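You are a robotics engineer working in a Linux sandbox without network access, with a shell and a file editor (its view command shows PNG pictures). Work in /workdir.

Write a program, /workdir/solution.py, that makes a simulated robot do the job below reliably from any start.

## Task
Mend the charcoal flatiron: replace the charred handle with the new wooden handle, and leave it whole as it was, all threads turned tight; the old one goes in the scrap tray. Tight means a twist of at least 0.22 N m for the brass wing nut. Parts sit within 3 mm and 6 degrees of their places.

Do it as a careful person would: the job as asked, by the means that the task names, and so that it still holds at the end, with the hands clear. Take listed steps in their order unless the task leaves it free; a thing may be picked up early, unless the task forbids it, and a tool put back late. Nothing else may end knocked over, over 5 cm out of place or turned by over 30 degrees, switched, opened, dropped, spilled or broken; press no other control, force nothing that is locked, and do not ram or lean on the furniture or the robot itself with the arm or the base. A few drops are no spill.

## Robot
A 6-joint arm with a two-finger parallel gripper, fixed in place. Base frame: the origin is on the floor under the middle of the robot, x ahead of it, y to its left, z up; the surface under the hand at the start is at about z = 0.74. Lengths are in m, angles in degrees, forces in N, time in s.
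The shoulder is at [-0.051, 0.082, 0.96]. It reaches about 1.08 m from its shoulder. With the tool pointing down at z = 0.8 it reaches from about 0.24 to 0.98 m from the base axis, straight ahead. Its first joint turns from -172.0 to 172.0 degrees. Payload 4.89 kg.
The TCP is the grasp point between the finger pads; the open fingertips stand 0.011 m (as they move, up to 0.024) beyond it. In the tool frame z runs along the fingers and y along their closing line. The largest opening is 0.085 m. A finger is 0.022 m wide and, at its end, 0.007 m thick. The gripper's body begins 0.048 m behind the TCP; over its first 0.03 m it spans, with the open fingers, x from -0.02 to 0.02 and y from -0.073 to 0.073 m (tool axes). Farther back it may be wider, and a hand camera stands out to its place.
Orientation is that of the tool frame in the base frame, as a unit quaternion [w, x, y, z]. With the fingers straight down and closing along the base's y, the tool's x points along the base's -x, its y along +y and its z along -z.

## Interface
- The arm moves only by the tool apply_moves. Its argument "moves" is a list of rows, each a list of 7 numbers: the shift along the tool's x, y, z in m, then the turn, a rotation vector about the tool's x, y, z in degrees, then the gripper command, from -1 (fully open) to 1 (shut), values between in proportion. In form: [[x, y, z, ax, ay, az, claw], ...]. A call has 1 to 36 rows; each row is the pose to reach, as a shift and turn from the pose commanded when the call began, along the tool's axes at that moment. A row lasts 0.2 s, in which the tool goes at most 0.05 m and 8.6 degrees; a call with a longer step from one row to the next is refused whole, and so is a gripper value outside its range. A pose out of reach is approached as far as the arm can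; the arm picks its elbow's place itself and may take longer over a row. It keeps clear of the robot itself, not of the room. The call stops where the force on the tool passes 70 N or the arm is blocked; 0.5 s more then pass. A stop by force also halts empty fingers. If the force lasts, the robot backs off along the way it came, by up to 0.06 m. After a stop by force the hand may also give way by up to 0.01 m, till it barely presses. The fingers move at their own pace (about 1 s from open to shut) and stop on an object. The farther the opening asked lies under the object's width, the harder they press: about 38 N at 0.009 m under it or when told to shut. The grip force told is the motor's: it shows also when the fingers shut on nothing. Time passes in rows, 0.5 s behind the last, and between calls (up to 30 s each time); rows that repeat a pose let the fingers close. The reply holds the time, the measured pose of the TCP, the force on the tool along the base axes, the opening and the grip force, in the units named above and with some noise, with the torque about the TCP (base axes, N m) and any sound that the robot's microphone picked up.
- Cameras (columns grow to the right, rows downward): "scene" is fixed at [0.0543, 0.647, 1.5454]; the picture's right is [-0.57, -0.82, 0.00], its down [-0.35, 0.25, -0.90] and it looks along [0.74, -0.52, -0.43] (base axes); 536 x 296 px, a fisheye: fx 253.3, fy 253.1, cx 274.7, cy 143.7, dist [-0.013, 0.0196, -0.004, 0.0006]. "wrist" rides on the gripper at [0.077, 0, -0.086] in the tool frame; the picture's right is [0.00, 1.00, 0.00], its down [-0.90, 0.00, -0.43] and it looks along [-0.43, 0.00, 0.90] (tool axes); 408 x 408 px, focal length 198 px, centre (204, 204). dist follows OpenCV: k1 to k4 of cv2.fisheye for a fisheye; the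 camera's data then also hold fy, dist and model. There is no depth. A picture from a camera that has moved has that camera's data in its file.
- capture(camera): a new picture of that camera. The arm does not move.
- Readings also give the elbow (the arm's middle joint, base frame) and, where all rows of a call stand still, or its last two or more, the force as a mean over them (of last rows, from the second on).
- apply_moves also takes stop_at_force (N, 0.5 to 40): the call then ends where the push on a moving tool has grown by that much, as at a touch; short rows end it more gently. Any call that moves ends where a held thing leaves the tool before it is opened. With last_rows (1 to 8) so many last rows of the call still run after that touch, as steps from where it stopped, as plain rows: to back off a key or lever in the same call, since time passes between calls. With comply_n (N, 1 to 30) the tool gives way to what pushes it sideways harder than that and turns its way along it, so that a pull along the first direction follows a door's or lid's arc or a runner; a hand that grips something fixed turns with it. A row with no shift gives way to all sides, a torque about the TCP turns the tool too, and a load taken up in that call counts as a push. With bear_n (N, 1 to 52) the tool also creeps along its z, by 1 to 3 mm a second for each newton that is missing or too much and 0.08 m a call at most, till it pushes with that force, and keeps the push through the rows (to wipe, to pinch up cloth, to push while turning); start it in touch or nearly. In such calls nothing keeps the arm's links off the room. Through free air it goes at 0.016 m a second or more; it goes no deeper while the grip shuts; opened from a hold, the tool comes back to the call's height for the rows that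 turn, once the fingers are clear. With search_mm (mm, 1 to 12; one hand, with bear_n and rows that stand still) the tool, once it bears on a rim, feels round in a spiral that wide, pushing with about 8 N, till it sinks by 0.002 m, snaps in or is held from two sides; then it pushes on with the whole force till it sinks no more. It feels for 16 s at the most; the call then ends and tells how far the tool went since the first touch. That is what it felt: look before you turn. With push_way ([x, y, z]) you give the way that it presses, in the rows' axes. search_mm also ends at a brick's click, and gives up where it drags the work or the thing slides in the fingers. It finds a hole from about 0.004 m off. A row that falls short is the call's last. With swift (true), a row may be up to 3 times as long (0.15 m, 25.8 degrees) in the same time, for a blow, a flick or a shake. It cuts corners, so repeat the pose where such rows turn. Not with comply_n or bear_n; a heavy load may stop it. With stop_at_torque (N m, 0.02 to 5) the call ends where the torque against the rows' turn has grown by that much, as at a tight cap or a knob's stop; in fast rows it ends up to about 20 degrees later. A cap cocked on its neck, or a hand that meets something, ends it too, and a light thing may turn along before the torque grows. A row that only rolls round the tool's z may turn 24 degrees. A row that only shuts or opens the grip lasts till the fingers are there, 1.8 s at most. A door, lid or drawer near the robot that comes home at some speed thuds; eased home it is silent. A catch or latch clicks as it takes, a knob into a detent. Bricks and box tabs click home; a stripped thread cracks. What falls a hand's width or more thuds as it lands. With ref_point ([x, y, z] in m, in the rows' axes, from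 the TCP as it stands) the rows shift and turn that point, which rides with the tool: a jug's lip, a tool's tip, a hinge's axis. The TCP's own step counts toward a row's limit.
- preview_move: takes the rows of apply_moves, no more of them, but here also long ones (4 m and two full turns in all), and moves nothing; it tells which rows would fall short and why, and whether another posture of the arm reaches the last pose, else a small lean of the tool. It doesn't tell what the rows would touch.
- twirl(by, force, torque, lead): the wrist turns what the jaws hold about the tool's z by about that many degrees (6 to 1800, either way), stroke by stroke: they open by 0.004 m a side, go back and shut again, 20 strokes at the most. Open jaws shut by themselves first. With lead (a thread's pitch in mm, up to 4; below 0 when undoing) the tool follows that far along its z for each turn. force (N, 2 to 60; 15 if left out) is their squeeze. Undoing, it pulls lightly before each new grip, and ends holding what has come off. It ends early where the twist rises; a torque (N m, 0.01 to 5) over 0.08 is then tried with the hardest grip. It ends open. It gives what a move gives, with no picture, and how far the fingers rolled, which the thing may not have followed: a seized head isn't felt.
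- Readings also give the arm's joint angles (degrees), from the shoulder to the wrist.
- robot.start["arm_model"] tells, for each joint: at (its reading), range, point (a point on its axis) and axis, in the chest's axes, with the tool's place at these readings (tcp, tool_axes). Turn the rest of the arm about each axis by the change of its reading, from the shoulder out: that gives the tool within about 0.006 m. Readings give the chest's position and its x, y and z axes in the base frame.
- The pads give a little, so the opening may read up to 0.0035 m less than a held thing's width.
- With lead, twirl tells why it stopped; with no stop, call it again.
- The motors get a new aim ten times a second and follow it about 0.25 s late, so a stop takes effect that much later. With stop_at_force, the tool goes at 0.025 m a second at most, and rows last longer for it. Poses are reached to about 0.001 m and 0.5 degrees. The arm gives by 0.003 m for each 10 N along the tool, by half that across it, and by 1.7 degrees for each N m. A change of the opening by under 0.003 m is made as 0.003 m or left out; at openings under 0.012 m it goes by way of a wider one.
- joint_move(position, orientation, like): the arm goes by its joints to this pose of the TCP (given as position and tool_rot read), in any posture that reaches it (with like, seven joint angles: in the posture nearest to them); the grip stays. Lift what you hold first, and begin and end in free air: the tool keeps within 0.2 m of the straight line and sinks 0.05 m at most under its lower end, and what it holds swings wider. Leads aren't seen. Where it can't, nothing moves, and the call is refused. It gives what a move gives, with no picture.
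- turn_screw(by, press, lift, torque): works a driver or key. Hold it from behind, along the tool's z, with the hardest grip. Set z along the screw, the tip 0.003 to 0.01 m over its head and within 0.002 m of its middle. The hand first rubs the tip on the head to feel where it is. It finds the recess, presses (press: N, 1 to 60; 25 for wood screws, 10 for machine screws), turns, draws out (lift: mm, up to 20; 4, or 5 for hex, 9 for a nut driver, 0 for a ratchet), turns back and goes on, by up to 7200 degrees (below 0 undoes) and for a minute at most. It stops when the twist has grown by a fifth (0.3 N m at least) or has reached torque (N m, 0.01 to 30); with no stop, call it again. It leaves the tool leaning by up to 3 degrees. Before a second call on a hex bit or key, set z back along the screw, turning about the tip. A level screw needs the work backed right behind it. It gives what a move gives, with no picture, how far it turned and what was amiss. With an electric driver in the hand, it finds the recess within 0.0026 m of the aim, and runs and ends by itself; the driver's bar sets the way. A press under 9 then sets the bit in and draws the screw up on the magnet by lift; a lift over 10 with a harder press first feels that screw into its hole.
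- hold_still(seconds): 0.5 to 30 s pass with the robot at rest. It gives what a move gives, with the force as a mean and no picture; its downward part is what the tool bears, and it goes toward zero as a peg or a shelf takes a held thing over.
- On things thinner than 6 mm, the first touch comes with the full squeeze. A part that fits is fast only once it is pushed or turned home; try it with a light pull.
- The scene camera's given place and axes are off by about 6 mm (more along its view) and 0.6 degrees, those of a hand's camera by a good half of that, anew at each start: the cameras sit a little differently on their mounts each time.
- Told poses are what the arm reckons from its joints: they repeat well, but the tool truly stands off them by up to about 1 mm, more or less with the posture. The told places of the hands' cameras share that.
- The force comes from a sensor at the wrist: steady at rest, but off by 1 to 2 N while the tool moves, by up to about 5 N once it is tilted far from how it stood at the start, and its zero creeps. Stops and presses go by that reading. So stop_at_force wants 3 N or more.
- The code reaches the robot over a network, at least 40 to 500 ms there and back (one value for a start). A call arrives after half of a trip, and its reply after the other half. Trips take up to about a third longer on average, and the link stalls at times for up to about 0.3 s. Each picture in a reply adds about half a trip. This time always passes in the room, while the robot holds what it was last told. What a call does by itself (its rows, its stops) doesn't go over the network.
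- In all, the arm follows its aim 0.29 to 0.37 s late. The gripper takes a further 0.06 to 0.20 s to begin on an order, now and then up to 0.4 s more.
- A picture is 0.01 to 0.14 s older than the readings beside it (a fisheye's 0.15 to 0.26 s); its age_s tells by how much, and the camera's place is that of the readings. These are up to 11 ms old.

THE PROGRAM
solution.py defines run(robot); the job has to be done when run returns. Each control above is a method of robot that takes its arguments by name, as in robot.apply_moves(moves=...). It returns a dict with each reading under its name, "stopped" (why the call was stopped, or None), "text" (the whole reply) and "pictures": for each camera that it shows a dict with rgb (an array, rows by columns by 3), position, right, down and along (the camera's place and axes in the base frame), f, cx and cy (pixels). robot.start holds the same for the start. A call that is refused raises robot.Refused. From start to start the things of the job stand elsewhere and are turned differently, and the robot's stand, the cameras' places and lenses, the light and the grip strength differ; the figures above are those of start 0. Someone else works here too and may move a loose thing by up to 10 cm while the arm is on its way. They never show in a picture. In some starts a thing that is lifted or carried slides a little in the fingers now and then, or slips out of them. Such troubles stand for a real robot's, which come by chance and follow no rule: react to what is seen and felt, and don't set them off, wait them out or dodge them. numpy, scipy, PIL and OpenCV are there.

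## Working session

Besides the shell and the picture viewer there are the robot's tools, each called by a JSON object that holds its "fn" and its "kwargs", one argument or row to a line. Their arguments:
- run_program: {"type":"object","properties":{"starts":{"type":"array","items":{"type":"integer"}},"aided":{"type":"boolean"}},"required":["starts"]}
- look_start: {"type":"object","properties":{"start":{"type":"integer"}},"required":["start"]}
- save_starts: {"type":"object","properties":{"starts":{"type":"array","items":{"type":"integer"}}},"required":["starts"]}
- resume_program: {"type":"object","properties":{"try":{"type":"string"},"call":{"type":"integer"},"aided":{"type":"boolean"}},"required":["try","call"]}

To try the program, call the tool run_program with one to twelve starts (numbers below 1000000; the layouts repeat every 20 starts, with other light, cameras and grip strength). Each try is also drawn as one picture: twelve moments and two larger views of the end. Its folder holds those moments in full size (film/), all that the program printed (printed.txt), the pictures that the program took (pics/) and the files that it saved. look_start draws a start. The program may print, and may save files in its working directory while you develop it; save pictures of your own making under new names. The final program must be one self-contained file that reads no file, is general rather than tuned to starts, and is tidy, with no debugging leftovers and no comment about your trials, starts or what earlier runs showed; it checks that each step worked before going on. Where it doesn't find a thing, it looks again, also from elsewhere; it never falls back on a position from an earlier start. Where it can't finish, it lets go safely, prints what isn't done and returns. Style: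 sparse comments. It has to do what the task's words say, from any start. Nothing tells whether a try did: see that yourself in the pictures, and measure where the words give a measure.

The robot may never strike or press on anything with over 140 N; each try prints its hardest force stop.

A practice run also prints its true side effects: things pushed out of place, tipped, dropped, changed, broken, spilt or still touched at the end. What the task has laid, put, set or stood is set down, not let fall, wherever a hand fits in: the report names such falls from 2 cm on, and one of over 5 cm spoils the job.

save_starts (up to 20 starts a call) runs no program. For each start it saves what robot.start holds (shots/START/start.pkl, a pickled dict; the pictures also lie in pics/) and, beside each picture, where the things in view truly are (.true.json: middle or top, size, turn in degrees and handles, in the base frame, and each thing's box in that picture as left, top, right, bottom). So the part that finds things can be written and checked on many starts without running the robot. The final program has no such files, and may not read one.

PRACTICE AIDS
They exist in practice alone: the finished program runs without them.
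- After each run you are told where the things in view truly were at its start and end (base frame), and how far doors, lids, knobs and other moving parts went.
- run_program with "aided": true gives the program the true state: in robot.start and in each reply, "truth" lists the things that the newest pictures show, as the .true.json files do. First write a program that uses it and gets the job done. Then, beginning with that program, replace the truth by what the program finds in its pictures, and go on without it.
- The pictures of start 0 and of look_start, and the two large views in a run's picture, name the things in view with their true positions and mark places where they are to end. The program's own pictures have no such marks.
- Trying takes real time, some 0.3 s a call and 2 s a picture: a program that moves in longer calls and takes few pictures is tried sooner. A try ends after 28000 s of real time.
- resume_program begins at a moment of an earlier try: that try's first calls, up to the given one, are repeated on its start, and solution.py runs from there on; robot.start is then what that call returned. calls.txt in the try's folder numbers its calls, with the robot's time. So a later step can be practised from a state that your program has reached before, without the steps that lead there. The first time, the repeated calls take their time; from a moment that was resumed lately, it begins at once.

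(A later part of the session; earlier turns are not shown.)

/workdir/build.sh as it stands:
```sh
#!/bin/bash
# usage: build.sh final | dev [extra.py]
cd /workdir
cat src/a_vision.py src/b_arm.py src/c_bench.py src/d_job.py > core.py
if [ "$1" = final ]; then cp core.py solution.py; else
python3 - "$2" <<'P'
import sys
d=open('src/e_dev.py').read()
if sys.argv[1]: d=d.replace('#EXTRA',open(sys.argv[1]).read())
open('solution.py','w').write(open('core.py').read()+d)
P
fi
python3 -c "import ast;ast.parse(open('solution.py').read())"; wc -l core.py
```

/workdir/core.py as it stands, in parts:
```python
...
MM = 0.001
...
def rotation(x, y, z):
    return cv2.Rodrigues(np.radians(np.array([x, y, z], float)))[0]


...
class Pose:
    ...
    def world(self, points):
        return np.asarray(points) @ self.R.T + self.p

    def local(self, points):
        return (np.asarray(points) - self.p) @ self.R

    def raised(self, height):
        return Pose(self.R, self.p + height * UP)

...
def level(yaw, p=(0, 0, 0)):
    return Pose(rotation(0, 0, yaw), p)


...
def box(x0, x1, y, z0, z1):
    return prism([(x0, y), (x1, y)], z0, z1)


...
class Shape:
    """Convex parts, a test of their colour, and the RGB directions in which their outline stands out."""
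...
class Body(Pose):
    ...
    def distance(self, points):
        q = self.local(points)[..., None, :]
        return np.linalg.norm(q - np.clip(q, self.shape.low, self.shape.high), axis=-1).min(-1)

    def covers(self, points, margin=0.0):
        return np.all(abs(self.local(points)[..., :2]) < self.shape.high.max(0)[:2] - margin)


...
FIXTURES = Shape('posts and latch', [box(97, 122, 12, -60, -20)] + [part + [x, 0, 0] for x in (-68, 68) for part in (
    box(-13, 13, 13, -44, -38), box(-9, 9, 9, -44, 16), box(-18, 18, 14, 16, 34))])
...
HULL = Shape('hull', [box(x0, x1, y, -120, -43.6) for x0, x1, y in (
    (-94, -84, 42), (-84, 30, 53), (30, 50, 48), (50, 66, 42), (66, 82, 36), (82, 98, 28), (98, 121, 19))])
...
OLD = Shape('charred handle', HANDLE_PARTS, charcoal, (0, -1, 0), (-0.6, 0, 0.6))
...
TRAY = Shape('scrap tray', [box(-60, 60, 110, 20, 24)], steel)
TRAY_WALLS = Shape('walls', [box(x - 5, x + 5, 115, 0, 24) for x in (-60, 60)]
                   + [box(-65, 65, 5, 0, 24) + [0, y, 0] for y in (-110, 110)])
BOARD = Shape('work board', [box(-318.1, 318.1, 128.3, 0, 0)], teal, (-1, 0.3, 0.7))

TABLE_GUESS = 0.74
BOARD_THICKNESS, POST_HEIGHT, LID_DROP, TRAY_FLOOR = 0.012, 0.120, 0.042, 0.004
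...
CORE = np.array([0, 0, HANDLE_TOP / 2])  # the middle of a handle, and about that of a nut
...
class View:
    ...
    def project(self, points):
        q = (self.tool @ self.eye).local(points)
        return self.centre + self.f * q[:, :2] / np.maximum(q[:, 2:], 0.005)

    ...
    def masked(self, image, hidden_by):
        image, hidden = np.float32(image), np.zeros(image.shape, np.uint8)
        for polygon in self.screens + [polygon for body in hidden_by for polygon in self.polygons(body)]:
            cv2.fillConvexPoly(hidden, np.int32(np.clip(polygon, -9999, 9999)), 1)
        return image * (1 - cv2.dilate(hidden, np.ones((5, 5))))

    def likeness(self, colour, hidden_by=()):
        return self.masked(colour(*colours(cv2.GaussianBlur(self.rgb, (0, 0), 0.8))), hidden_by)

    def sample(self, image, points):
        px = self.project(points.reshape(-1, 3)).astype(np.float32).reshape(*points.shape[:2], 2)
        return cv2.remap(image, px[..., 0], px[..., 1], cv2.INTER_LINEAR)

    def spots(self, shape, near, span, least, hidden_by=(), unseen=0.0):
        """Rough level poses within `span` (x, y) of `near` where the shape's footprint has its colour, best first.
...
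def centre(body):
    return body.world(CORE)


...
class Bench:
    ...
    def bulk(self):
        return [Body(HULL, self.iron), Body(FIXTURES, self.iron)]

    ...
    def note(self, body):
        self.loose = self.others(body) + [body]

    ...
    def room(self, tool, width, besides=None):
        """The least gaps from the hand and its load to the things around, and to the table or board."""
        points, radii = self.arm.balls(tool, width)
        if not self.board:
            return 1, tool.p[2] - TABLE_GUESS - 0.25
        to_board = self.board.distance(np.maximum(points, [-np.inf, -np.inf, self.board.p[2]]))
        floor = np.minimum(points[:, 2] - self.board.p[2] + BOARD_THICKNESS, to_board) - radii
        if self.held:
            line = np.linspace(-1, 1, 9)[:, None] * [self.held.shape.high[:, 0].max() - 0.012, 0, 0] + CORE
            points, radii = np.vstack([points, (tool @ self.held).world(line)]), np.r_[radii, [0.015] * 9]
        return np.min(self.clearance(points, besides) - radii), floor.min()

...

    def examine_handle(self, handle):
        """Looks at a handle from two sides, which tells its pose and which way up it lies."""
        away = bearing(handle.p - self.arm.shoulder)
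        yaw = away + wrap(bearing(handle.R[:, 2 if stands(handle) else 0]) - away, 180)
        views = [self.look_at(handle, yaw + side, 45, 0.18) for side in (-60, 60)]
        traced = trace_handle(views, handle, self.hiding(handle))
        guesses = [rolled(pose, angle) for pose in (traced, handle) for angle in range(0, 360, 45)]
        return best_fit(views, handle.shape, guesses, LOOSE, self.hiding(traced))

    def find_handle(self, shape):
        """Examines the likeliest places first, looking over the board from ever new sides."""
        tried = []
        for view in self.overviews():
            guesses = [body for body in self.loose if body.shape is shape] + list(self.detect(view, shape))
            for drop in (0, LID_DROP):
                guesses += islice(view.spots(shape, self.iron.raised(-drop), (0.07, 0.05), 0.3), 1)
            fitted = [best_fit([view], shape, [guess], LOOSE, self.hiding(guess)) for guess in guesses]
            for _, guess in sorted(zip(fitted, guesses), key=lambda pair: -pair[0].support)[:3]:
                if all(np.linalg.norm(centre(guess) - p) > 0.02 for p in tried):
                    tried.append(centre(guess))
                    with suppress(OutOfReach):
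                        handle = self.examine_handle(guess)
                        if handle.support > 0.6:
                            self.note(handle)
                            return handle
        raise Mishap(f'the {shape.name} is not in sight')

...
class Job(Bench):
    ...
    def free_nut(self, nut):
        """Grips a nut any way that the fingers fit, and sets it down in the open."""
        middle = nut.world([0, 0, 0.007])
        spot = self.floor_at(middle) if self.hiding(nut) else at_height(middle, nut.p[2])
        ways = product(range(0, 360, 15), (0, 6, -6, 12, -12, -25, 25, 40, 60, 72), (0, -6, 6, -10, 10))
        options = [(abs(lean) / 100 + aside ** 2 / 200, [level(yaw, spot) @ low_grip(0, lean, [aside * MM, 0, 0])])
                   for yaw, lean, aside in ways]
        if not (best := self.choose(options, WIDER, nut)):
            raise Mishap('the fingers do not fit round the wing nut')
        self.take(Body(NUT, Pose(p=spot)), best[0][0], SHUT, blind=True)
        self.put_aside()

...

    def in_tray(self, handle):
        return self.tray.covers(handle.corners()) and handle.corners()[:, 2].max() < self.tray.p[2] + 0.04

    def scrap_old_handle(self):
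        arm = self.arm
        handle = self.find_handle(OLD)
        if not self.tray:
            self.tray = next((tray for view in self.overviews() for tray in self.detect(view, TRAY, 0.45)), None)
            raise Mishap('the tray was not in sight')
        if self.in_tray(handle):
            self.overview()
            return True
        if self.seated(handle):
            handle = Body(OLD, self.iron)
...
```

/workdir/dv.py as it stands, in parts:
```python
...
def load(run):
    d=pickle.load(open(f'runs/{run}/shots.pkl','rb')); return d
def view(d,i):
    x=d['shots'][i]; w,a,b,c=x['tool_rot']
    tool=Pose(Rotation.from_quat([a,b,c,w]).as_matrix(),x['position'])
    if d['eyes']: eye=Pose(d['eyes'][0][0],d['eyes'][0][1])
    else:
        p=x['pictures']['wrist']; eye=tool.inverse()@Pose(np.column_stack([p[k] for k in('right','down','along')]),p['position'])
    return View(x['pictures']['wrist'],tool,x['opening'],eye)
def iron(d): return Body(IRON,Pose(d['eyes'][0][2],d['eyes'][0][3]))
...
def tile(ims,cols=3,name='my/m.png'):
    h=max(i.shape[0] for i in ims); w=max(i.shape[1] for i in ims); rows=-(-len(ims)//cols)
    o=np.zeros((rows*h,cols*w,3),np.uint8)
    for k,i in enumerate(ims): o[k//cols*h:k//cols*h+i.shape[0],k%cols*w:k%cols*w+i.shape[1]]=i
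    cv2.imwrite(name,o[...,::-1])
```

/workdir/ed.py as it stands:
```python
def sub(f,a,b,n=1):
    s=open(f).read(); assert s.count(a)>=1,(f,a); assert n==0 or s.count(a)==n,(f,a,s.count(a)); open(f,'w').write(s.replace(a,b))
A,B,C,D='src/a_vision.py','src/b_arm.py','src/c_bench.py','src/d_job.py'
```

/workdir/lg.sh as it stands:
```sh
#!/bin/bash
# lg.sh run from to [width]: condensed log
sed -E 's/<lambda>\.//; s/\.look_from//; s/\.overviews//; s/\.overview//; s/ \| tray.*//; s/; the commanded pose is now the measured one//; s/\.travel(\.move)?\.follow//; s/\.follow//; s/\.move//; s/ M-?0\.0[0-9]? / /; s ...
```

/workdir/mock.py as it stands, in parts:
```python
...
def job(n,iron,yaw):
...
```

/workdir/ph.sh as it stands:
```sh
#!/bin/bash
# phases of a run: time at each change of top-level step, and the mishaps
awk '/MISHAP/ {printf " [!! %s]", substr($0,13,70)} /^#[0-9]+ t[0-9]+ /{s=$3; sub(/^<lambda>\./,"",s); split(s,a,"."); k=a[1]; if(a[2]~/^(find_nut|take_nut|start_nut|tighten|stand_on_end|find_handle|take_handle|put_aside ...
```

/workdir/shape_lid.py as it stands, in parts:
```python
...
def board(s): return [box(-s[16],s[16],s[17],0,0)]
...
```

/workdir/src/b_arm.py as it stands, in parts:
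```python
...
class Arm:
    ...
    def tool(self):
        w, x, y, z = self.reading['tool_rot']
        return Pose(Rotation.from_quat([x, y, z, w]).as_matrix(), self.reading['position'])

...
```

```bash
cd /workdir; cat > p3.py <<'E'
from ed import *
sub(A,'''BOARD = Shape('work board', [box(-318.1, 318.1, 128.3, 0, 0)], teal, (-1, 0.3, 0.7))
''','''BOARD = Shape('work board', [box(-318.1, 318.1, 128.3, 0, 0)], teal, (-1, 0.3, 0.7))
SLAB = Shape('board with a margin', [box(-321.5, 321.5, 131.5, -50, 0)])
''')
sub(C,'''        to_board = self.board.distance(np.maximum(points, [-np.inf, -np.inf, self.board.p[2]]))
        floor = np.minimum(points[:, 2] - self.board.p[2] + BOARD_THICKNESS, to_board) - radii
''','''        to_table = points[:, 2] - self.board.p[2] + BOARD_THICKNESS
        floor = np.minimum(to_table, Body(SLAB, self.board).distance(points)) - radii
''')
sub(D,'''    def in_tray(self, handle):
        return self.tray.covers(handle.corners()) and handle.corners()[:, 2].max() < self.tray.p[2] + 0.04

''','')
sub(C,'''    def examine_handle(self, handle):
''','''    def in_tray(self, handle):
        corners = handle.corners()
        return self.tray and self.tray.covers(corners) and corners[:, 2].max() < self.tray.p[2] + 0.04

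    def believable(self, handle):
        """A handle in the tray's shade has a faint outline, and a shaded wall can pass for a handle."""
        middle = handle.world([CORE + [x, 0, 0] for x in (-0.04, 0, 0.04)])
        if self.tray and Body(TRAY_WALLS, self.tray).distance(middle).max() < 0.005:
            return False
        return handle.support > (0.42 if handle.shape is OLD and self.in_tray(handle) else 0.6)

    def examine_handle(self, handle):
''')
sub(C,'''            for _, guess in sorted(zip(fitted, guesses), key=lambda pair: -pair[0].support)[:3]:
                if all(np.linalg.norm(centre(guess) - p) > 0.02 for p in tried):
                    tried.append(centre(guess))
                    with suppress(OutOfReach):
                        handle = self.examine_handle(guess)
                        if handle.support > 0.6:
                            self.note(handle)
                            return handle
''','''            for handle, guess in sorted(zip(fitted, guesses), key=lambda pair: -pair[0].support)[:3]:
                with suppress(OutOfReach):
                    if not (shape is OLD and handle.support > 0.85 and self.in_tray(handle)):
                        if any(np.linalg.norm(centre(guess) - p) < 0.02 for p in tried):
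                            continue
                        tried.append(centre(guess))
                        handle = self.examine_handle(guess)
                    if self.believable(handle):
                        self.note(handle)
                        return handle
''')
sub(D,"(0, -6, 6, -10, 10))","(0, -6, 6, -10, 10, -13, 13))")
E
python3 p3.py; ./build.sh dev
cat > t_bel.py <<'E'
from mock import *
j,f=job(0,(.376,.655),180); j.tray=Body(TRAY,level(0,[.605,.65,.752]))
def H(p,y,t,s):
    b=Body(OLD,level(y,np.array(p)*MM)@Pose(rotation(t,0,0))); b.support=s; return b
for a in (((649.7,661.2,754.2),85.8,36.4,.43),((631.9,658.5,756.7),-85.9,29.5,.5),((584.6,759.3,770.4),0.1,150.6,.54),((545.3,598.2,760.4),-90.4,178.4,.44),((636.4,659.2,756.1),94.2,4.4,.74),((649,650,756),90,0,.7)):
  for sg in (1,-1):
    h=H(a[0],a[1],sg*a[2],a[3]); print(a,sg,j.in_tray(h),j.believable(h),np.round(Body(TRAY_WALLS,j.tray).distance(h.world([CORE+[x,0,0] for x in(-.04,0,.04)]))*1000))
j.tray=Body(TRAY,level(90,[.65,.605,.752]))
for sg in (1,-1):
    h=H((767.1,622.1,743.1),89.8,sg*46.8,.64); print(j.in_tray(h),j.believable(h),np.round(Body(TRAY_WALLS,j.tray).distance(h.world([CORE+[x,0,0] for x in(-.04,0,.04)]))*1000))
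E
python3 t_bel.py
```

```text
1422 core.py
((649.7, 661.2, 754.2), 85.8, 36.4, 0.43) 1 False False [7. 4. 1.]
((649.7, 661.2, 754.2), 85.8, 36.4, 0.43) -1 True True [19. 16. 14.]
((631.9, 658.5, 756.7), -85.9, 29.5, 0.5) 1 True True [36. 33. 30.]
((631.9, 658.5, 756.7), -85.9, 29.5, 0.5) -1 True True [26. 23. 20.]
((584.6, 759.3, 770.4), 0.1, 150.6, 0.54) 1 False False [0. 1. 1.]
((584.6, 759.3, 770.4), 0.1, 150.6, 0.54) -1 False False [0. 0. 0.]
((545.3, 598.2, 760.4), -90.4, 178.4, 0.44) 1 False False [2. 2. 2.]
((545.3, 598.2, 760.4), -90.4, 178.4, 0.44) -1 False False [2. 2. 2.]
((636.4, 659.2, 756.1), 94.2, 4.4, 0.74) 1 True True [20. 23. 26.]
((636.4, 659.2, 756.1), 94.2, 4.4, 0.74) -1 True True [21. 24. 27.]
((649, 650, 756), 90, 0, 0.7) 1 True True [11. 11. 11.]
((649, 650, 756), 90, 0, 0.7) -1 True True [11. 11. 11.]
False True [10. 10. 10.]
False False [2. 2. 2.]
```

```bash
cd /workdir; cat > t_bel2.py <<'E'
from dv import *
import mock
j,f=mock.job(0,(.376,.655),180); core.best_fit=best_fit
d=load('026_start88'); j.iron=iron(d); j.board=Body(BOARD,j.iron.raised(-.12))
j.tray=next(view(d,56).spots(TRAY,j.board,(.49,.3),.45,j.bulk())); print(j.tray.p,j.tray.yaw)
for (a,b),g in (((63,64),level(90,[.772,.623,.752])),((57,58),level(0,[.6505,.610,.756]))):
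    vs=iter([view(d,a),view(d,b)]); j.look_at=lambda *a:next(vs)
    h=j.examine_handle(Body(OLD,g)); print(np.round(centre(h)*1000),h.yaw,h.tilt,h.support,j.in_tray(h),j.believable(h),np.round(Body(TRAY_WALLS,j.tray).distance(h.world([CORE+[x,0,0] for x in(-.04,0,.04)]))*1000))
E
python3 t_bel2.py; ./lg.sh 026_start90 1 600 170 "MISHAP|left the tool|fit wing nut p.[0-9. ]* 7[0-9][0-9]"; ./ph.sh 026_start90; ./ph.sh 026_start95; ./ph.sh 026_start96
```

```text
[0.65149332 0.60792414 0.7529    ] -89.85504002332438
[770. 623. 753.] 90.0937217102307 136.39369303053255 0.5608465608465608 False False [3. 3. 3.]
[651. 609. 768.] 0.03284977357191325 1.7118374978650899 0.8314606741573034 True True [54. 54. 54.]
252: fit wing nut p[250.2 545.6 751.6] y58.1 t0.0 s0.85
255: fit wing nut p[250.5 545.7 751.6] y57.9 t0.0 s0.80
260:#234 t547 fit_nut.start_nut p[303.2 467.6 935.3] y132.8 l0.1 j-85 F[0.5 -0.7 0.6] o25.9 g0 heard: thud stopped in row 11: the held thing left the tool
261:!!!! MISHAP fit_nut stopped in row 11: the held thing left the tool
280: fit wing nut p[346.6 477.1 748. ] y-156.1 t97.0 s0.55
284: fit wing nut p[345.7 478. 748. ] y-157.3 t97.0 s0.64
315: fit wing nut p[253.1 540.9 751.6] y7.1 t0.0 s0.82
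318: fit wing nut p[253.3 540.3 751.6] y6.8 t0.0 s0.87
382: fit wing nut p[129.9 544.9 751.6] y60.1 t0.0 s0.79
385: fit wing nut p[130.2 545. 751.6] y59.7 t0.0 s0.80
 4:find_iron 8:calibrate 49:RM 176:RM.put_aside 198:RM 321:RM.put_aside 340:OLD.find 363:OLD.take 374:OLD 400:OLD.find 417:OLD 420:clear_lid 424:NEW.find 444:NEW.take 462:NEW 487:NEW.find 506:FIT 516:FIT.take 547:FIT.start [!! FIT stopped in row 11: the held thing left the tool; the commanded] 549:withdraw 555:FIT 565:FIT.take 621:FIT 634:FIT.take 666:FIT.start 694:FIT 767:FIT.tighten 786:FIT 803:FIT.take 833:FIT.start 861:FIT 932:FIT.tighten 951:FIT 958:OLD.find 974:OLD
 3:find_iron 6:calibrate 43:RM 159:RM.put_aside 181:RM 295:RM.put_aside 315:OLD.find 331:OLD.take 342:OLD 363:OLD.find 382:OLD 387:clear_lid 391:NEW.find 413:NEW.take 425:NEW 448:NEW.find 464:FIT 475:FIT.take 502:FIT.start 534:FIT 605:FIT.tighten 623:FIT 638:FIT.take [!! FIT stopped in row 6: the held thing left the tool; the commanded ] 665:withdraw 672:FIT 680:FIT.take 714:FIT.start 739:FIT 811:FIT.tighten 829:FIT 835:OLD.find 850:OLD
 4:find_iron 8:calibrate 51:RM 184:RM.put_aside [!! RM stopped in row 10: the held thing left the tool; the comman] 193:withdraw 199:RM 344:RM.put_aside 366:OLD.find 385:OLD.take 401:OLD 426:OLD.find 443:OLD 450:clear_lid 454:NEW.find 475:NEW.take 489:NEW 514:NEW.find 533:FIT 546:FIT.take 598:FIT 614:FIT.take 647:FIT.start 678:FIT 752:FIT.tighten 772:FIT 789:FIT.take 826:FIT.start 859:FIT 930:FIT.tighten 950:FIT 957:OLD.find 974:OLD
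```

```bash
cd /workdir; cat > t_v.py <<'E'
from dv import *
ims=[]
for run in ('026_start93','026_start88','026_start97','026_start95'):
    d=load(run); I=iron(d)
    x,y=np.meshgrid(np.arange(-.1,1.0,.002),np.arange(1.05,-.1,-.002))
    acc=np.zeros(x.shape+(3,),np.float32); w=np.zeros(x.shape,np.float32)
    for i,s in enumerate(d['shots']):
        v=view(d,i)
        if v.tool.p[2]<0.93: continue
        P=np.stack([x,y,0*x+.74],-1); ok=v.sample(v.masked(np.ones((408,408)),[]),P)*((v.tool@v.eye).local(P)[...,2]>0.1)
        ok=ok*(v.project(P.reshape(-1,3))[:,1].reshape(x.shape)<290)
        acc+=v.sample(v.rgb,P)*ok[...,None]; w+=ok
    im=np.uint8(np.clip(acc/np.maximum(w,.1)[...,None],0,255))
    for g in np.arange(0,1.01,.1):
        cv2.line(im,(int((g+.1)/.002),0),(int((g+.1)/.002),8),(255,0,0)); cv2.line(im,(0,int((1.05-g)/.002)),(8,int((1.05-g)/.002)),(255,0,0))
        cv2.putText(im,'%.1f'%g,(10,int((1.05-g)/.002)+4),0,.4,(255,255,0)); cv2.putText(im,'%.1f'%g,(int((g+.1)/.002)-10,22),0,.4,(255,255,0))
    ims.append(im)
tile(ims,2)
E
python3 t_v.py
```

```text
(no output)
```

View /workdir/my/m.png

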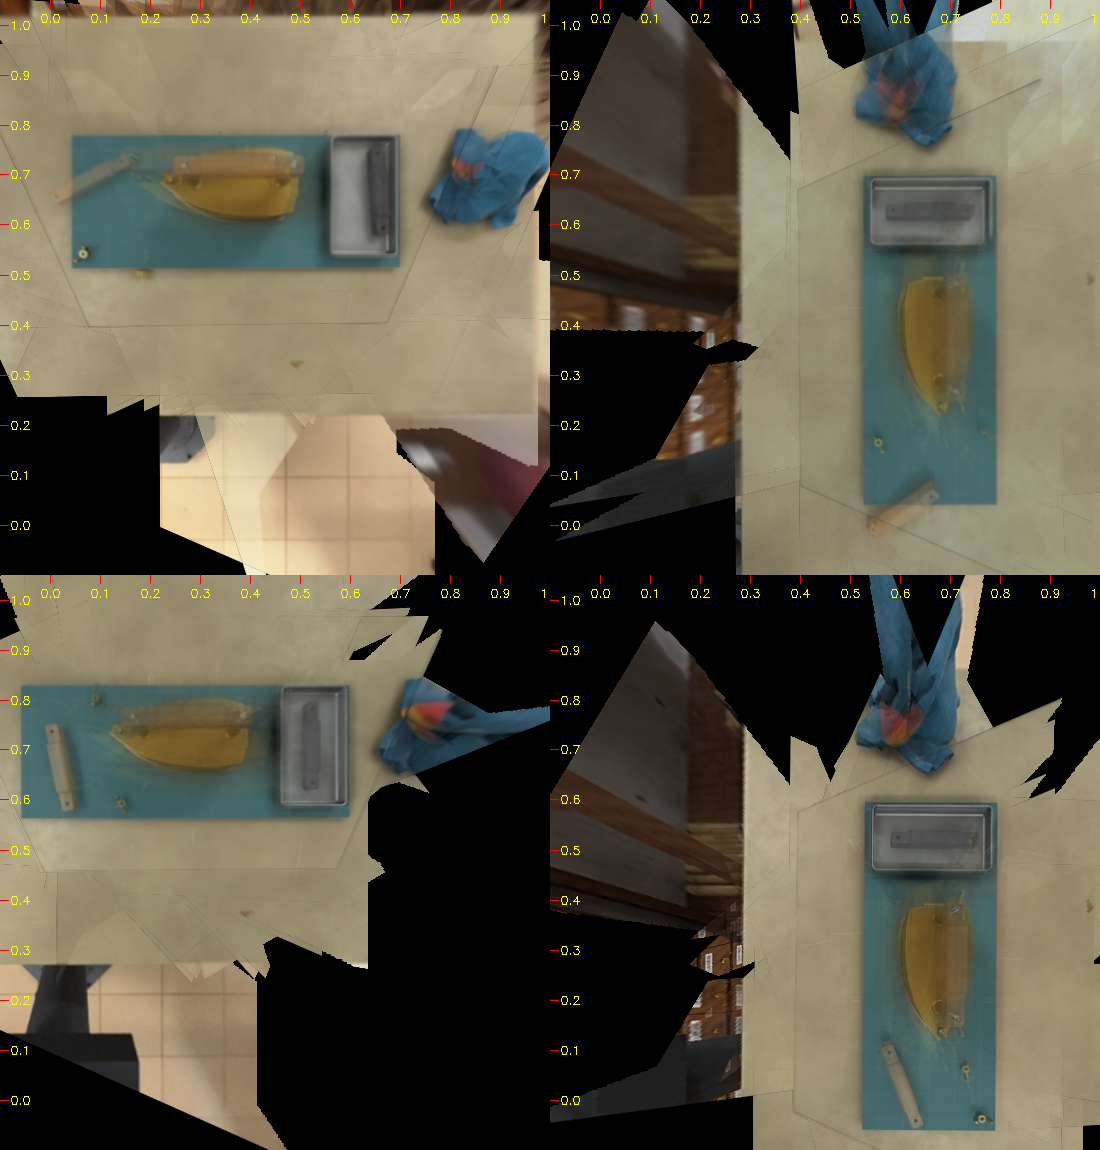

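{"fn": "run_program", "kwargs": {
  "starts": [98,99,100,101,102,103,104,105,106,107,108,109]
}}

```text
start 98: the program ran to its end; ended at 895 s after 405 calls; force stops 0; side effects: none; picture: runs/027_start98/film.png
truly, at the start (base frame, m): new wooden handle middle [0.212, 0.681, 0.762], turned 124.0 degrees; brass wing nut middle [0.408, 0.705, 0.897], turned 0.0 degrees; brass wing nut middle [0.544, 0.705, 0.897], turned 0.0 degrees; charred handle middle [0.476, 0.705, 0.882], turned 0.0 degrees; scrap top [0.705, 0.7, 0.756], turned 0.0 degrees
truly, at the end (base frame, m): new wooden handle middle [0.478, 0.705, 0.882], turned -180.0 degrees; brass wing nut middle [0.409, 0.705, 0.897], turned 3.0 degrees; brass wing nut middle [0.545, 0.705, 0.897], turned 3.0 degrees; charred handle middle [0.708, 0.703, 0.766], turned 90.0 degrees; scrap top [0.706, 0.7, 0.756], turned 0.0 degrees; charcoal flatiron middle [0.464, 0.705, 0.823], turned 0.0 degrees; teal work board middle [0.471, 0.695, 0.746], turned 0.0 degrees; scrap tray middle [0.706, 0.7, 0.764], turned 0.0 degrees
While putting the charred handle in the tray: stopped in row 7: the held thing left the tool; the commanded pose is now the measured one
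While putting the charred handle in the tray: there is no clear way for the hand
While fitting the new handle: stopped in row 7: the held thing left the tool; the commanded pose is now the measured one
The flatiron is mended.
t 895.2

start 99: the program ran to its end; ended at 1011 s after 448 calls; force stops 0; side effects: none; picture: runs/027_start99/film.png
truly, at the start (base frame, m): new wooden handle middle [0.108, 0.741, 0.762], turned -53.0 degrees; brass wing nut middle [0.308, 0.705, 0.897], turned 0.0 degrees; brass wing nut middle [0.444, 0.705, 0.897], turned 0.0 degrees; charred handle middle [0.376, 0.705, 0.882], turned 0.0 degrees; scrap top [0.605, 0.7, 0.756], turned 0.0 degrees
truly, at the end (base frame, m): new wooden handle middle [0.378, 0.706, 0.882], turned 0.0 degrees; brass wing nut middle [0.309, 0.705, 0.897], turned 3.0 degrees; brass wing nut middle [0.445, 0.706, 0.897], turned 4.0 degrees; charred handle middle [0.604, 0.701, 0.766], turned -90.0 degrees; scrap top [0.605, 0.7, 0.756], turned 0.0 degrees; charcoal flatiron middle [0.364, 0.705, 0.823], turned 0.0 degrees; teal work board middle [0.37, 0.695, 0.746], turned 0.0 degrees; scrap tray middle [0.605, 0.7, 0.764], turned 0.0 degrees
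While putting the charred handle in the tray: the charred handle has moved
While screwing a wing nut on tight: the fingers missed the wing nut
While screwing a wing nut on tight: the thread does not catch
The flatiron is mended.
t 1011.1

start 100: the program ran to its end; ended at 881 s after 333 calls; force stops 0; side effects: none; picture: runs/027_start100/film.png
truly, at the start (base frame, m): new wooden handle middle [0.13, 0.685, 0.762], turned 159.0 degrees; brass wing nut middle [0.358, 0.655, 0.897], turned 0.0 degrees; brass wing nut middle [0.494, 0.655, 0.897], turned 0.0 degrees; charred handle middle [0.426, 0.655, 0.882], turned 0.0 degrees; scrap top [0.655, 0.65, 0.756], turned 0.0 degrees
truly, at the end (base frame, m): new wooden handle middle [0.427, 0.655, 0.882], turned -180.0 degrees; brass wing nut middle [0.359, 0.655, 0.897], turned 3.0 degrees; brass wing nut middle [0.495, 0.655, 0.897], turned 3.0 degrees; charred handle middle [0.656, 0.652, 0.766], turned -90.0 degrees; scrap top [0.655, 0.65, 0.756], turned 0.0 degrees; charcoal flatiron middle [0.413, 0.655, 0.823], turned 0.0 degrees; teal work board middle [0.42, 0.645, 0.746], turned 0.0 degrees; scrap tray middle [0.655, 0.65, 0.764], turned 0.0 degrees
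The flatiron is mended.
t 880.7

start 101: the program ran to its end; ended at 809 s after 334 calls; force stops 0; side effects: none; picture: runs/027_start101/film.png
truly, at the start (base frame, m): new wooden handle middle [0.143, -0.736, 0.762], turned -45.0 degrees; brass wing nut middle [0.308, -0.645, 0.897], turned 0.0 degrees; brass wing nut middle [0.444, -0.645, 0.897], turned 0.0 degrees; charred handle middle [0.376, -0.645, 0.882], turned 0.0 degrees; scrap top [0.605, -0.65, 0.756], turned 0.0 degrees
truly, at the end (base frame, m): new wooden handle middle [0.377, -0.646, 0.882], turned 0.0 degrees; brass wing nut middle [0.308, -0.646, 0.897], turned -179.0 degrees; brass wing nut middle [0.444, -0.646, 0.897], turned -179.0 degrees; charred handle middle [0.607, -0.656, 0.766], turned 90.0 degrees; scrap top [0.605, -0.65, 0.756], turned 0.0 degrees; charcoal flatiron middle [0.363, -0.646, 0.823], turned 0.0 degrees; teal work board middle [0.37, -0.655, 0.746], turned 0.0 degrees; scrap tray middle [0.605, -0.65, 0.764], turned 0.0 degrees
The flatiron is mended.
t 808.8

start 102: the program ran to its end; ended at 834 s after 334 calls; force stops 0; side effects: none; picture: runs/027_start102/film.png
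truly, at the start (base frame, m): new wooden handle middle [0.099, 0.731, 0.762], turned -7.0 degrees; charred handle middle [0.376, 0.655, 0.882], turned 0.0 degrees; scrap top [0.605, 0.65, 0.756], turned 0.0 degrees
truly, at the end (base frame, m): new wooden handle middle [0.377, 0.655, 0.882], turned 0.0 degrees; brass wing nut middle [0.309, 0.655, 0.897], turned 3.0 degrees; brass wing nut middle [0.445, 0.655, 0.897], turned 3.0 degrees; charred handle middle [0.608, 0.651, 0.766], turned -90.0 degrees; scrap top [0.605, 0.65, 0.756], turned 0.0 degrees; charcoal flatiron middle [0.363, 0.655, 0.823], turned 0.0 degrees; teal work board middle [0.37, 0.645, 0.746], turned 0.0 degrees; scrap tray middle [0.605, 0.65, 0.764], turned 0.0 degrees
The flatiron is mended.
t 833.4

start 103: the program ran to its end; ended at 856 s after 330 calls; force stops 0; side effects: none; picture: runs/027_start103/film.png
truly, at the start (base frame, m): new wooden handle middle [0.118, 0.757, 0.762], turned -125.0 degrees; brass wing nut middle [0.308, 0.655, 0.897], turned 0.0 degrees; brass wing nut middle [0.444, 0.655, 0.897], turned 0.0 degrees; charred handle middle [0.376, 0.655, 0.882], turned 0.0 degrees; scrap top [0.605, 0.65, 0.756], turned 0.0 degrees; charcoal flatiron middle [0.363, 0.655, 0.823], turned 0.0 degrees; teal work board middle [0.37, 0.645, 0.746], turned 0.0 degrees
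truly, at the end (base frame, m): new wooden handle middle [0.377, 0.655, 0.882], turned -179.0 degrees; brass wing nut middle [0.309, 0.655, 0.897], turned 3.0 degrees; brass wing nut middle [0.445, 0.655, 0.897], turned 4.0 degrees; charred handle middle [0.608, 0.651, 0.766], turned -90.0 degrees; scrap top [0.605, 0.65, 0.756], turned 0.0 degrees; charcoal flatiron middle [0.363, 0.655, 0.823], turned 0.0 degrees; teal work board middle [0.37, 0.645, 0.746], turned 0.0 degrees; scrap tray middle [0.605, 0.65, 0.764], turned 0.0 degrees
The flatiron is mended.
t 855.1

start 104: the program ran to its end; ended at 943 s after 421 calls; force stops 0; side effects: none; picture: runs/027_start104/film.png
truly, at the start (base frame, m): new wooden handle middle [0.145, 0.592, 0.762], turned 1.0 degrees; brass wing nut middle [0.358, 0.655, 0.897], turned 0.0 degrees; brass wing nut middle [0.494, 0.655, 0.897], turned 0.0 degrees; charred handle middle [0.426, 0.655, 0.882], turned 0.0 degrees; scrap top [0.655, 0.65, 0.756], turned 0.0 degrees; charcoal flatiron middle [0.413, 0.655, 0.823], turned 0.0 degrees
truly, at the end (base frame, m): new wooden handle middle [0.427, 0.655, 0.882], turned 0.0 degrees; brass wing nut middle [0.494, 0.655, 0.897], turned -6.0 degrees; brass wing nut middle [0.358, 0.655, 0.897], turned 3.0 degrees; charred handle middle [0.658, 0.65, 0.766], turned -90.0 degrees; scrap top [0.655, 0.65, 0.756], turned 0.0 degrees; charcoal flatiron middle [0.413, 0.655, 0.823], turned 0.0 degrees; teal work board middle [0.42, 0.645, 0.746], turned 0.0 degrees; scrap tray middle [0.655, 0.65, 0.764], turned 0.0 degrees
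While screwing a wing nut on tight: the fingers missed the wing nut
The flatiron is mended.
t 942.7

start 105: the program ran to its end; ended at 1042 s after 481 calls; force stops 0; side effects: none; picture: runs/027_start105/film.png
truly, at the start (base frame, m): new wooden handle middle [0.069, 0.74, 0.762], turned -135.0 degrees; brass wing nut middle [0.258, 0.755, 0.897], turned 0.0 degrees; brass wing nut middle [0.394, 0.755, 0.897], turned 0.0 degrees; charred handle middle [0.326, 0.755, 0.882], turned 0.0 degrees; scrap top [0.555, 0.75, 0.756], turned 0.0 degrees; charcoal flatiron middle [0.313, 0.755, 0.823], turned 0.0 degrees; teal work board middle [0.32, 0.745, 0.746], turned 0.0 degrees
truly, at the end (base frame, m): new wooden handle middle [0.069, 0.74, 0.762], turned -135.0 degrees; brass wing nut middle [0.248, 0.645, 0.761], turned -1.0 degrees; brass wing nut middle [0.151, 0.643, 0.761], turned 60.0 degrees; charred handle middle [0.102, 0.678, 0.762], turned 30.0 degrees; scrap top [0.555, 0.75, 0.756], turned 0.0 degrees; charcoal flatiron middle [0.313, 0.755, 0.823], turned 0.0 degrees; teal work board middle [0.32, 0.745, 0.746], turned 0.0 degrees
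While putting the charred handle in the tray: the tray has moved
While putting the charred handle in the tray: the tray has moved
While putting the charred handle in the tray: the tray has moved
While putting the charred handle in the tray: the tray has moved
While putting the charred handle in the tray: the tray has moved
While putting the charred handle in the tray: the tray has moved
While putting the charred handle in the tray: the tray has moved
While putting the charred handle in the tray: the tray has moved
While putting the charred handle in the tray: the tray has moved
While putting the charred handle in the tray: the tray has moved
Not done: putting the charred handle in the tray; clearing the lid; fitting the new handle; screwing a wing nut on tight; screwing a wing nut on tight; checking that the charred handle lies in the tray
t 1042.0

start 106: the program ran to its end; ended at 1036 s after 418 calls; force stops 0; side effects: none; picture: runs/027_start106/film.png
truly, at the start (base frame, m): new wooden handle middle [0.688, 0.116, 0.762], turned 36.0 degrees; brass wing nut middle [0.645, 0.308, 0.897], turned 90.0 degrees; brass wing nut middle [0.645, 0.444, 0.897], turned 90.0 degrees; charred handle middle [0.645, 0.376, 0.882], turned 90.0 degrees; scrap top [0.65, 0.605, 0.756], turned 90.0 degrees
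truly, at the end (base frame, m): new wooden handle middle [0.646, 0.377, 0.882], turned 90.0 degrees; brass wing nut middle [0.646, 0.445, 0.897], turned 93.0 degrees; brass wing nut middle [0.646, 0.309, 0.897], turned -88.0 degrees; charred handle middle [0.651, 0.608, 0.766], turned -180.0 degrees; scrap top [0.65, 0.605, 0.756], turned 90.0 degrees; charcoal flatiron middle [0.646, 0.363, 0.823], turned 90.0 degrees; teal work board middle [0.655, 0.37, 0.746], turned 90.0 degrees; scrap tray middle [0.65, 0.605, 0.764], turned 90.0 degrees
While putting the charred handle in the tray: stopped in row 9: the held thing left the tool; the commanded pose is now the measured one
While putting the charred handle in the tray: the charred handle is not in sight
The flatiron is mended.
t 1034.9

start 107: the program ran to its end; ended at 808 s after 331 calls; force stops 0; side effects: none; picture: runs/027_start107/film.png
truly, at the start (base frame, m): new wooden handle middle [0.297, 0.609, 0.762], turned 76.0 degrees; brass wing nut middle [0.408, 0.705, 0.897], turned 0.0 degrees; brass wing nut middle [0.544, 0.705, 0.897], turned 0.0 degrees; charred handle middle [0.476, 0.705, 0.882], turned 0.0 degrees; scrap top [0.705, 0.7, 0.756], turned 0.0 degrees
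truly, at the end (base frame, m): new wooden handle middle [0.478, 0.705, 0.882], turned 0.0 degrees; brass wing nut middle [0.545, 0.705, 0.897], turned 2.0 degrees; brass wing nut middle [0.409, 0.705, 0.897], turned 4.0 degrees; charred handle middle [0.707, 0.7, 0.766], turned 90.0 degrees; scrap top [0.705, 0.7, 0.756], turned 0.0 degrees; charcoal flatiron middle [0.464, 0.705, 0.823], turned 0.0 degrees; teal work board middle [0.47, 0.695, 0.746], turned 0.0 degrees; scrap tray middle [0.705, 0.7, 0.764], turned 0.0 degrees
The flatiron is mended.
t 808.2

start 108: the program ran to its end; ended at 860 s after 339 calls; force stops 0; side effects: none; picture: runs/027_start108/film.png
truly, at the start (base frame, m): new wooden handle middle [0.597, 0.046, 0.762], turned 40.0 degrees; brass wing nut middle [0.645, 0.308, 0.897], turned 90.0 degrees; brass wing nut middle [0.645, 0.444, 0.897], turned 90.0 degrees; charred handle middle [0.645, 0.376, 0.882], turned 90.0 degrees; scrap top [0.65, 0.605, 0.756], turned 90.0 degrees; charcoal flatiron middle [0.645, 0.362, 0.823], turned 90.0 degrees
truly, at the end (base frame, m): new wooden handle middle [0.645, 0.377, 0.882], turned 90.0 degrees; brass wing nut middle [0.645, 0.445, 0.897], turned -87.0 degrees; brass wing nut middle [0.645, 0.309, 0.897], turned -89.0 degrees; charred handle middle [0.656, 0.605, 0.766], turned -180.0 degrees; scrap top [0.65, 0.605, 0.756], turned 90.0 degrees; charcoal flatiron middle [0.645, 0.363, 0.823], turned 90.0 degrees; teal work board middle [0.655, 0.37, 0.746], turned 90.0 degrees; scrap tray middle [0.65, 0.605, 0.764], turned 90.0 degrees
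The flatiron is mended.
t 860.0

start 109: the program ran to its end; ended at 861 s after 333 calls; force stops 0; side effects: none; picture: runs/027_start109/film.png
truly, at the start (base frame, m): new wooden handle middle [0.03, 0.737, 0.762], turned 137.0 degrees; brass wing nut middle [0.258, 0.705, 0.897], turned 0.0 degrees; brass wing nut middle [0.394, 0.705, 0.897], turned 0.0 degrees; charred handle middle [0.326, 0.705, 0.882], turned 0.0 degrees; scrap top [0.555, 0.7, 0.756], turned 0.0 degrees
truly, at the end (base frame, m): new wooden handle middle [0.327, 0.705, 0.882], turned -180.0 degrees; brass wing nut middle [0.258, 0.705, 0.897], turned 3.0 degrees; brass wing nut middle [0.394, 0.705, 0.897], turned 4.0 degrees; charred handle middle [0.557, 0.701, 0.766], turned -90.0 degrees; scrap top [0.555, 0.7, 0.756], turned 0.0 degrees; charcoal flatiron middle [0.313, 0.705, 0.823], turned 0.0 degrees; teal work board middle [0.32, 0.695, 0.746], turned 0.0 degrees; scrap tray middle [0.555, 0.7, 0.764], turned 0.0 degrees
The flatiron is mended.
t 860.4
```

```bash
cd /workdir; grep -n "tray" runs/027_start105/log.txt | sed -E 's/iron flatiron.*\|//' | cut -c1-110 | head -14; cat > t_v.py <<'E'
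from dv import *
d=load('027_start105'); I=iron(d); ims=[]
idx=[i for i,s in enumerate(d['shots']) if s['tag'].startswith('scrap_old_handle.look_at_held')]
sv=[i for i,s in enumerate(d['shots']) if 'survey' in s['tag']]
print(idx,sv)
for i in (sv[3],idx[0],idx[1]):
    v=view(d,i); ims.append(np.uint8(np.clip(v.rgb,0,255)))
for i in (sv[3],idx[0],idx[1]):
    v=view(d,i); ims.append(np.dstack([np.uint8(255*v.likeness(steel))]*3))
tile(ims,3)
E
python3 t_v.py
```

```text
7:       tray scrap tray p[556.4 745.3 754.8] y-179.8 t0.0 s0.00
23:       tray scrap tray p[556.4 745.3 754.8] y-179.8 t0.0 s0.00
29:       tray scrap tray p[557.3 750.9 751.6] y-179.8 t0.0 s0.00
32:       tray scrap tray p[557.3 750.9 751.6] y-179.8 t0.0 s0.00
38:       tray scrap tray p[557.3 750.9 751.6] y-179.8 t0.0 s0.00
84:       tray scrap tray p[558.2 751.2 751.6] y-179.8 t0.0 s0.00
87:       tray scrap tray p[558.2 751.2 751.6] y-179.8 t0.0 s0.00
93:       tray scrap tray p[558.2 751.2 751.6] y-179.8 t0.0 s0.00
138:       tray scrap tray p[557.8 751.4 751.6] y-179.8 t0.0 s0.00
161:!!!! MISHAP scrap_old_handle the tray has moved
180:       tray scrap tray p[557.5 751.8 751.6] y-179.9 t0.0 s0.00
203:!!!! MISHAP scrap_old_handle the tray has moved
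223:       tray scrap tray p[558.5 751.  751.6] y-180.0 t0.0 s0.00
247:!!!! MISHAP scrap_old_handle the tray has moved
[19, 25, 31, 37, 43, 49, 55, 61, 67, 73] [2, 7, 11, 15, 21, 27, 33, 39, 45, 51, 57, 63, 69]
```

View /workdir/my/m.png

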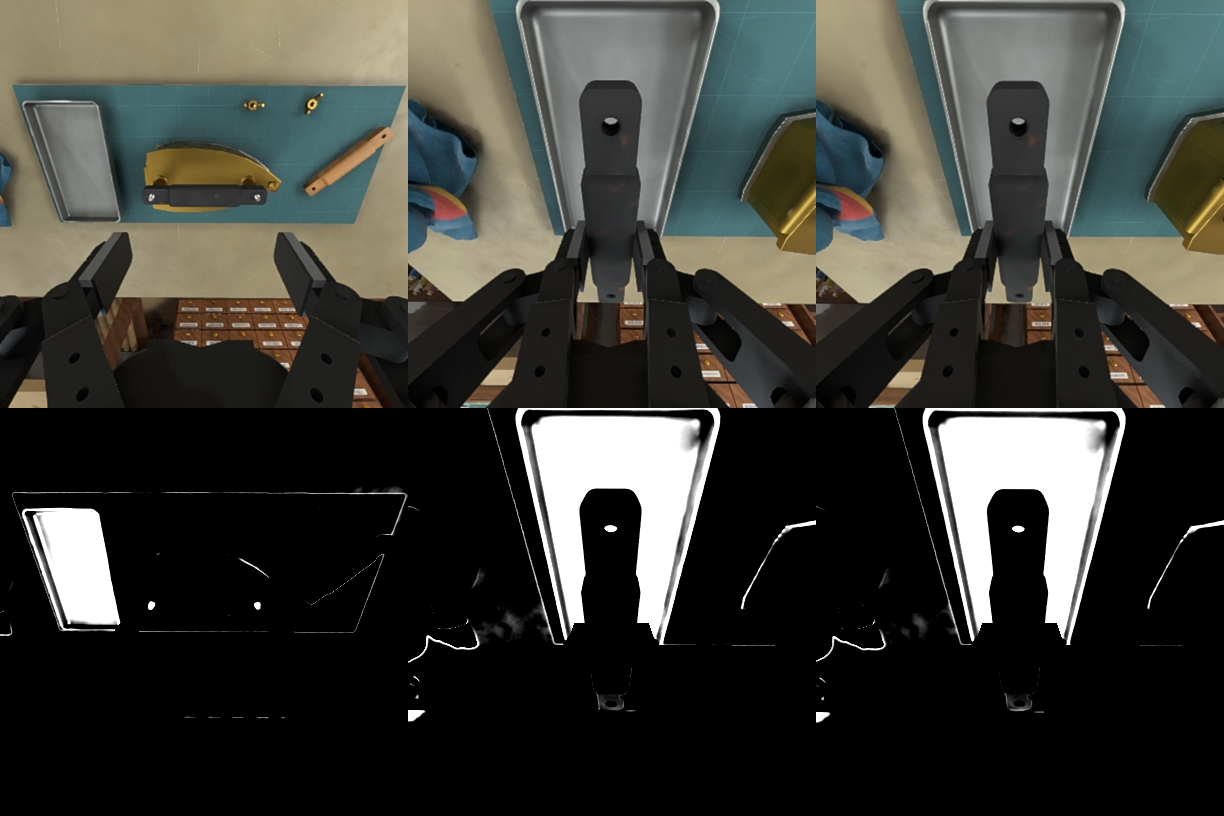

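```bash
cd /workdir; cat > t_tray2.py <<'E'
from dv import *
import glob,os,sys
def top(v,shape,near,span,hid):
    lo,hi,best=0.1,1.0,None
    for _ in range(4):
        m=(lo+hi)/2; s=next(v.spots(shape,near,span,m,hid),None)
        if s: lo,best=m,s
        else: hi=m
    return lo,best
for run in sorted(glob.glob('runs/027*')+glob.glob('runs/026*')+glob.glob('runs/019*')):
    run=os.path.basename(run); d=load(run); I=iron(d); hid=[Body(HULL,I),Body(FIXTURES,I)]
    sv=[i for i,s in enumerate(d['shots']) if 'survey' in s['tag']]
    v=view(d,sv[2]); sc,tray=top(v,TRAY,I@Pose(p=[-.23,0,-.12]),(.06,.06),hid)
    med=np.median(v.sample(v.rgb,tray.world([[[x,y,.004] for x in np.linspace(-.04,.04,9)] for y in np.linspace(-.09,.09,9)])).reshape(-1,3),0)
    out=f"{run} survey {sc:.2f} rgb {np.round(med)}"
    idx=[i for i,s in enumerate(d['shots']) if s['tag'].startswith('scrap_old_handle.look_at_held')]
    for i in idx[:1]:
        v=view(d,i); held=Body(OLD,v.tool@Pose(rotation(0,180,0),[0,0,.0284]))
        s=next(v.spots(TRAY,tray,(.12,.12),.3,[held,*hid],unseen=.6),None)
        P=tray.world([[[x,y,.004] for x in np.linspace(-.04,.04,17)] for y in np.linspace(-.09,.09,37)])
        vis=v.sample(v.masked(np.ones((408,408)),[held]),P); st=v.sample(v.likeness(steel,[held]),P)
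        out+=f"  old check {None if not s else np.round(tray.local(s.p)[:2]*1000)}  visible {vis.mean():.2f} steel share {st.sum()/vis.sum():.2f}"
    print(out,flush=True)
E
python3 t_tray2.py
```

```text
019_start40 survey 0.83 rgb [131. 138. 134.]  old check [ 4. -5.]  visible 0.42 steel share 0.98
019_start41 survey 0.83 rgb [124. 126. 120.]  old check [ 4. -8.]  visible 0.24 steel share 1.00
019_start42 survey 0.83 rgb [118. 122. 119.]  old check [1. 4.]  visible 0.24 steel share 1.00
019_start43 survey 0.83 rgb [118. 122. 120.]  old check [1. 4.]  visible 0.26 steel share 0.99
019_start44 survey 0.83 rgb [124. 128. 126.]  old check [ 4. -2.]  visible 0.17 steel share 1.00
019_start45 survey 0.83 rgb [137. 141. 135.]  old check [ 4. -8.]  visible 0.43 steel share 0.97
019_start46 survey 0.83 rgb [123. 125. 121.]  old check [ 1. -2.]  visible 0.28 steel share 1.00
019_start47 survey 0.83 rgb [123. 125. 123.]  old check [ 1. -5.]  visible 0.52 steel share 0.94
019_start48 survey 0.83 rgb [118. 122. 117.]  old check [ 1. -2.]  visible 0.29 steel share 1.00
019_start49 survey 0.83 rgb [130. 133. 129.]  old check [1. 4.]  visible 0.26 steel share 1.00
026_start86 survey 0.83 rgb [110. 114. 110.]  old check [ 4. -2.]  visible 0.23 steel share 1.00
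026_start87 survey 0.83 rgb [143. 147. 142.]  old check [ 1. -5.]  visible 0.52 steel share 0.93
026_start88 survey 0.83 rgb [123. 127. 123.]  old check [ 1. -2.]  visible 0.24 steel share 0.93
026_start89 survey 0.83 rgb [143. 145. 142.]  old check [4. 1.]  visible 0.23 steel share 1.00
026_start90 survey 0.83 rgb [124. 129. 125.]  old check [ 1. -5.]  visible 0.41 steel share 0.96
026_start91 survey 0.83 rgb [135. 138. 134.]  old check [4. 1.]  visible 0.27 steel share 1.00
026_start92 survey 0.83 rgb [134. 140. 135.]  old check [ 4. -5.]  visible 0.43 steel share 0.97
026_start93 survey 0.89 rgb [140. 143. 140.]  old check [4. 1.]  visible 0.27 steel share 1.00
026_start94 survey 0.83 rgb [117. 122. 119.]  old check [ 1. -8.]  visible 0.43 steel share 0.91
026_start95 survey 0.78 rgb [117. 119. 115.]  old check [ 4. -8.]  visible 0.27 steel share 1.00
026_start96 survey 0.78 rgb [113. 112. 108.]  old check [1. 1.]  visible 0.27 steel share 1.00
026_start97 survey 0.89 rgb [122. 126. 124.]  old check [ 1. -2.]  visible 0.25 steel share 0.99
027_start100 survey 0.83 rgb [113. 118. 116.]  old check [ 1. 13.]  visible 0.41 steel share 0.99
027_start101 survey 0.83 rgb [131. 134. 129.]  old check [ 1. -2.]  visible 0.24 steel share 1.00
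027_start102 survey 0.83 rgb [125. 126. 124.]  old check [ 1. -5.]  visible 0.28 steel share 0.99
027_start103 survey 0.83 rgb [134. 138. 133.]  old check [ 4. -2.]  visible 0.29 steel share 0.99
027_start104 survey 0.89 rgb [139. 140. 137.]  old check [1. 4.]  visible 0.18 steel share 1.00
027_start105 survey 0.83 rgb [127. 130. 127.]  old check [ 4. -8.]  visible 0.39 steel share 0.97
027_start106 survey 0.83 rgb [126. 130. 125.]  old check [ 1. -5.]  visible 0.30 steel share 1.00
027_start107 survey 0.83 rgb [135. 139. 136.]  old check [  1. -17.]  visible 0.45 steel share 0.86
027_start108 survey 0.78 rgb [107. 111. 108.]  old check [ 4. -5.]  visible 0.26 steel share 0.99
027_start109 survey 0.83 rgb [127. 130. 126.]  old check [1. 1.]  visible 0.30 steel share 1.00
027_start98 survey 0.83 rgb [129. 133. 130.]  old check [  4. -14.]  visible 0.51 steel share 0.90
027_start99 survey 0.89 rgb [113. 117. 115.]  old check [ 1. -2.]  visible 0.19 steel share 1.00
```

```bash
cd /workdir; for s in 98 99 104 106; do ./ph.sh 027_start$s; grep -n MISHAP runs/027_start$s/log.txt | cut -c1-110; done
```

```text
 4:find_iron 7:calibrate 43:RM 158:RM.put_aside 175:RM 289:RM.put_aside 306:OLD.find 323:OLD.take [!! OLD stopped in row 7: the held thing left the tool; the c] 334:withdraw 341:OLD.find 358:OLD.take [!! OLD there is no clear way for the hand] 374:withdraw 377:withdraw.put_aside 394:withdraw 401:OLD.find 416:OLD.take 436:OLD 458:OLD.find 461:OLD 463:clear_lid 467:NEW.find 484:NEW.take [!! NEW stopped in row 7: the held thing left the tool; the com] 499:withdraw 507:NEW.find 522:NEW.take 538:NEW 557:NEW.find 573:FIT 581:FIT.take 610:FIT.start 635:FIT 704:FIT.tighten 720:FIT 735:FIT.take 767:FIT.start 794:FIT 868:FIT.tighten 884:FIT 891:OLD.find 894:OLD
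153:!!!! MISHAP scrap_old_handle stopped in row 7: the held thing left the tool; the commanded pose is now the
177:!!!! MISHAP scrap_old_handle there is no clear way for the hand
260:!!!! MISHAP fit_new_handle stopped in row 7: the held thing left the tool; the commanded pose is now the m
 4:find_iron 8:calibrate 44:RM 165:RM.put_aside 184:RM 303:RM.put_aside 322:OLD.find 340:OLD.take [!! OLD the charred handle has moved] 343:withdraw 350:OLD.find 370:OLD.take 381:OLD 404:OLD.find 411:OLD 413:clear_lid 417:NEW.find 436:NEW.take 448:NEW 472:NEW.find 489:FIT 498:FIT.take [!! FIT the fingers missed the wing nut] 526:withdraw 533:FIT 543:FIT.take 574:FIT.start [!! FIT the thread does not catch] 654:withdraw 659:withdraw.put_aside 676:withdraw 683:FIT 692:FIT.take 724:FIT.start 750:FIT 822:FIT.tighten 839:FIT 855:FIT.take 885:FIT.start 911:FIT 981:FIT.tighten 999:FIT 1006:OLD.find 1010:OLD
147:!!!! MISHAP scrap_old_handle the charred handle has moved
266:!!!! MISHAP fit_nut the fingers missed the wing nut
348:!!!! MISHAP fit_nut the thread does not catch
 4:find_iron 8:calibrate 44:RM 165:RM.put_aside 185:RM 304:RM.put_aside 325:OLD.find 345:OLD.take 355:OLD 378:OLD.find 385:OLD 387:clear_lid 391:NEW.find 413:NEW.take 426:NEW 445:NEW.find 463:FIT 472:FIT.take [!! FIT the fingers missed the wing nut] 500:withdraw 506:FIT 518:FIT.take 568:FIT 577:FIT.take 620:FIT 629:FIT.take 661:FIT.start 687:FIT 758:FIT.tighten 774:FIT 790:FIT.take 819:FIT.start 845:FIT 913:FIT.tighten 931:FIT 938:OLD.find 942:OLD
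256:!!!! MISHAP fit_nut the fingers missed the wing nut
 4:find_iron 9:calibrate 52:RM 178:RM.put_aside 201:RM 330:RM.put_aside 351:OLD.find 371:OLD.take 387:OLD [!! OLD stopped in row 9: the held thing left the tool; the c] 392:withdraw 398:OLD.find [!! OLD the charred handle is not in sight] 450:withdraw 452:OLD.find 487:OLD.take 502:OLD.find 524:OLD.take 543:OLD 567:OLD.find 575:OLD 578:clear_lid 583:NEW.find 602:NEW.take 616:NEW 642:NEW.find 659:FIT 673:FIT.take 710:FIT.start 742:FIT 819:FIT.tighten 840:FIT 858:FIT.take 896:FIT.start 928:FIT 1001:FIT.tighten 1022:FIT 1029:OLD.find 1034:OLD
155:!!!! MISHAP scrap_old_handle stopped in row 9: the held thing left the tool; the commanded pose is now the
184:!!!! MISHAP scrap_old_handle the charred handle is not in sight
```

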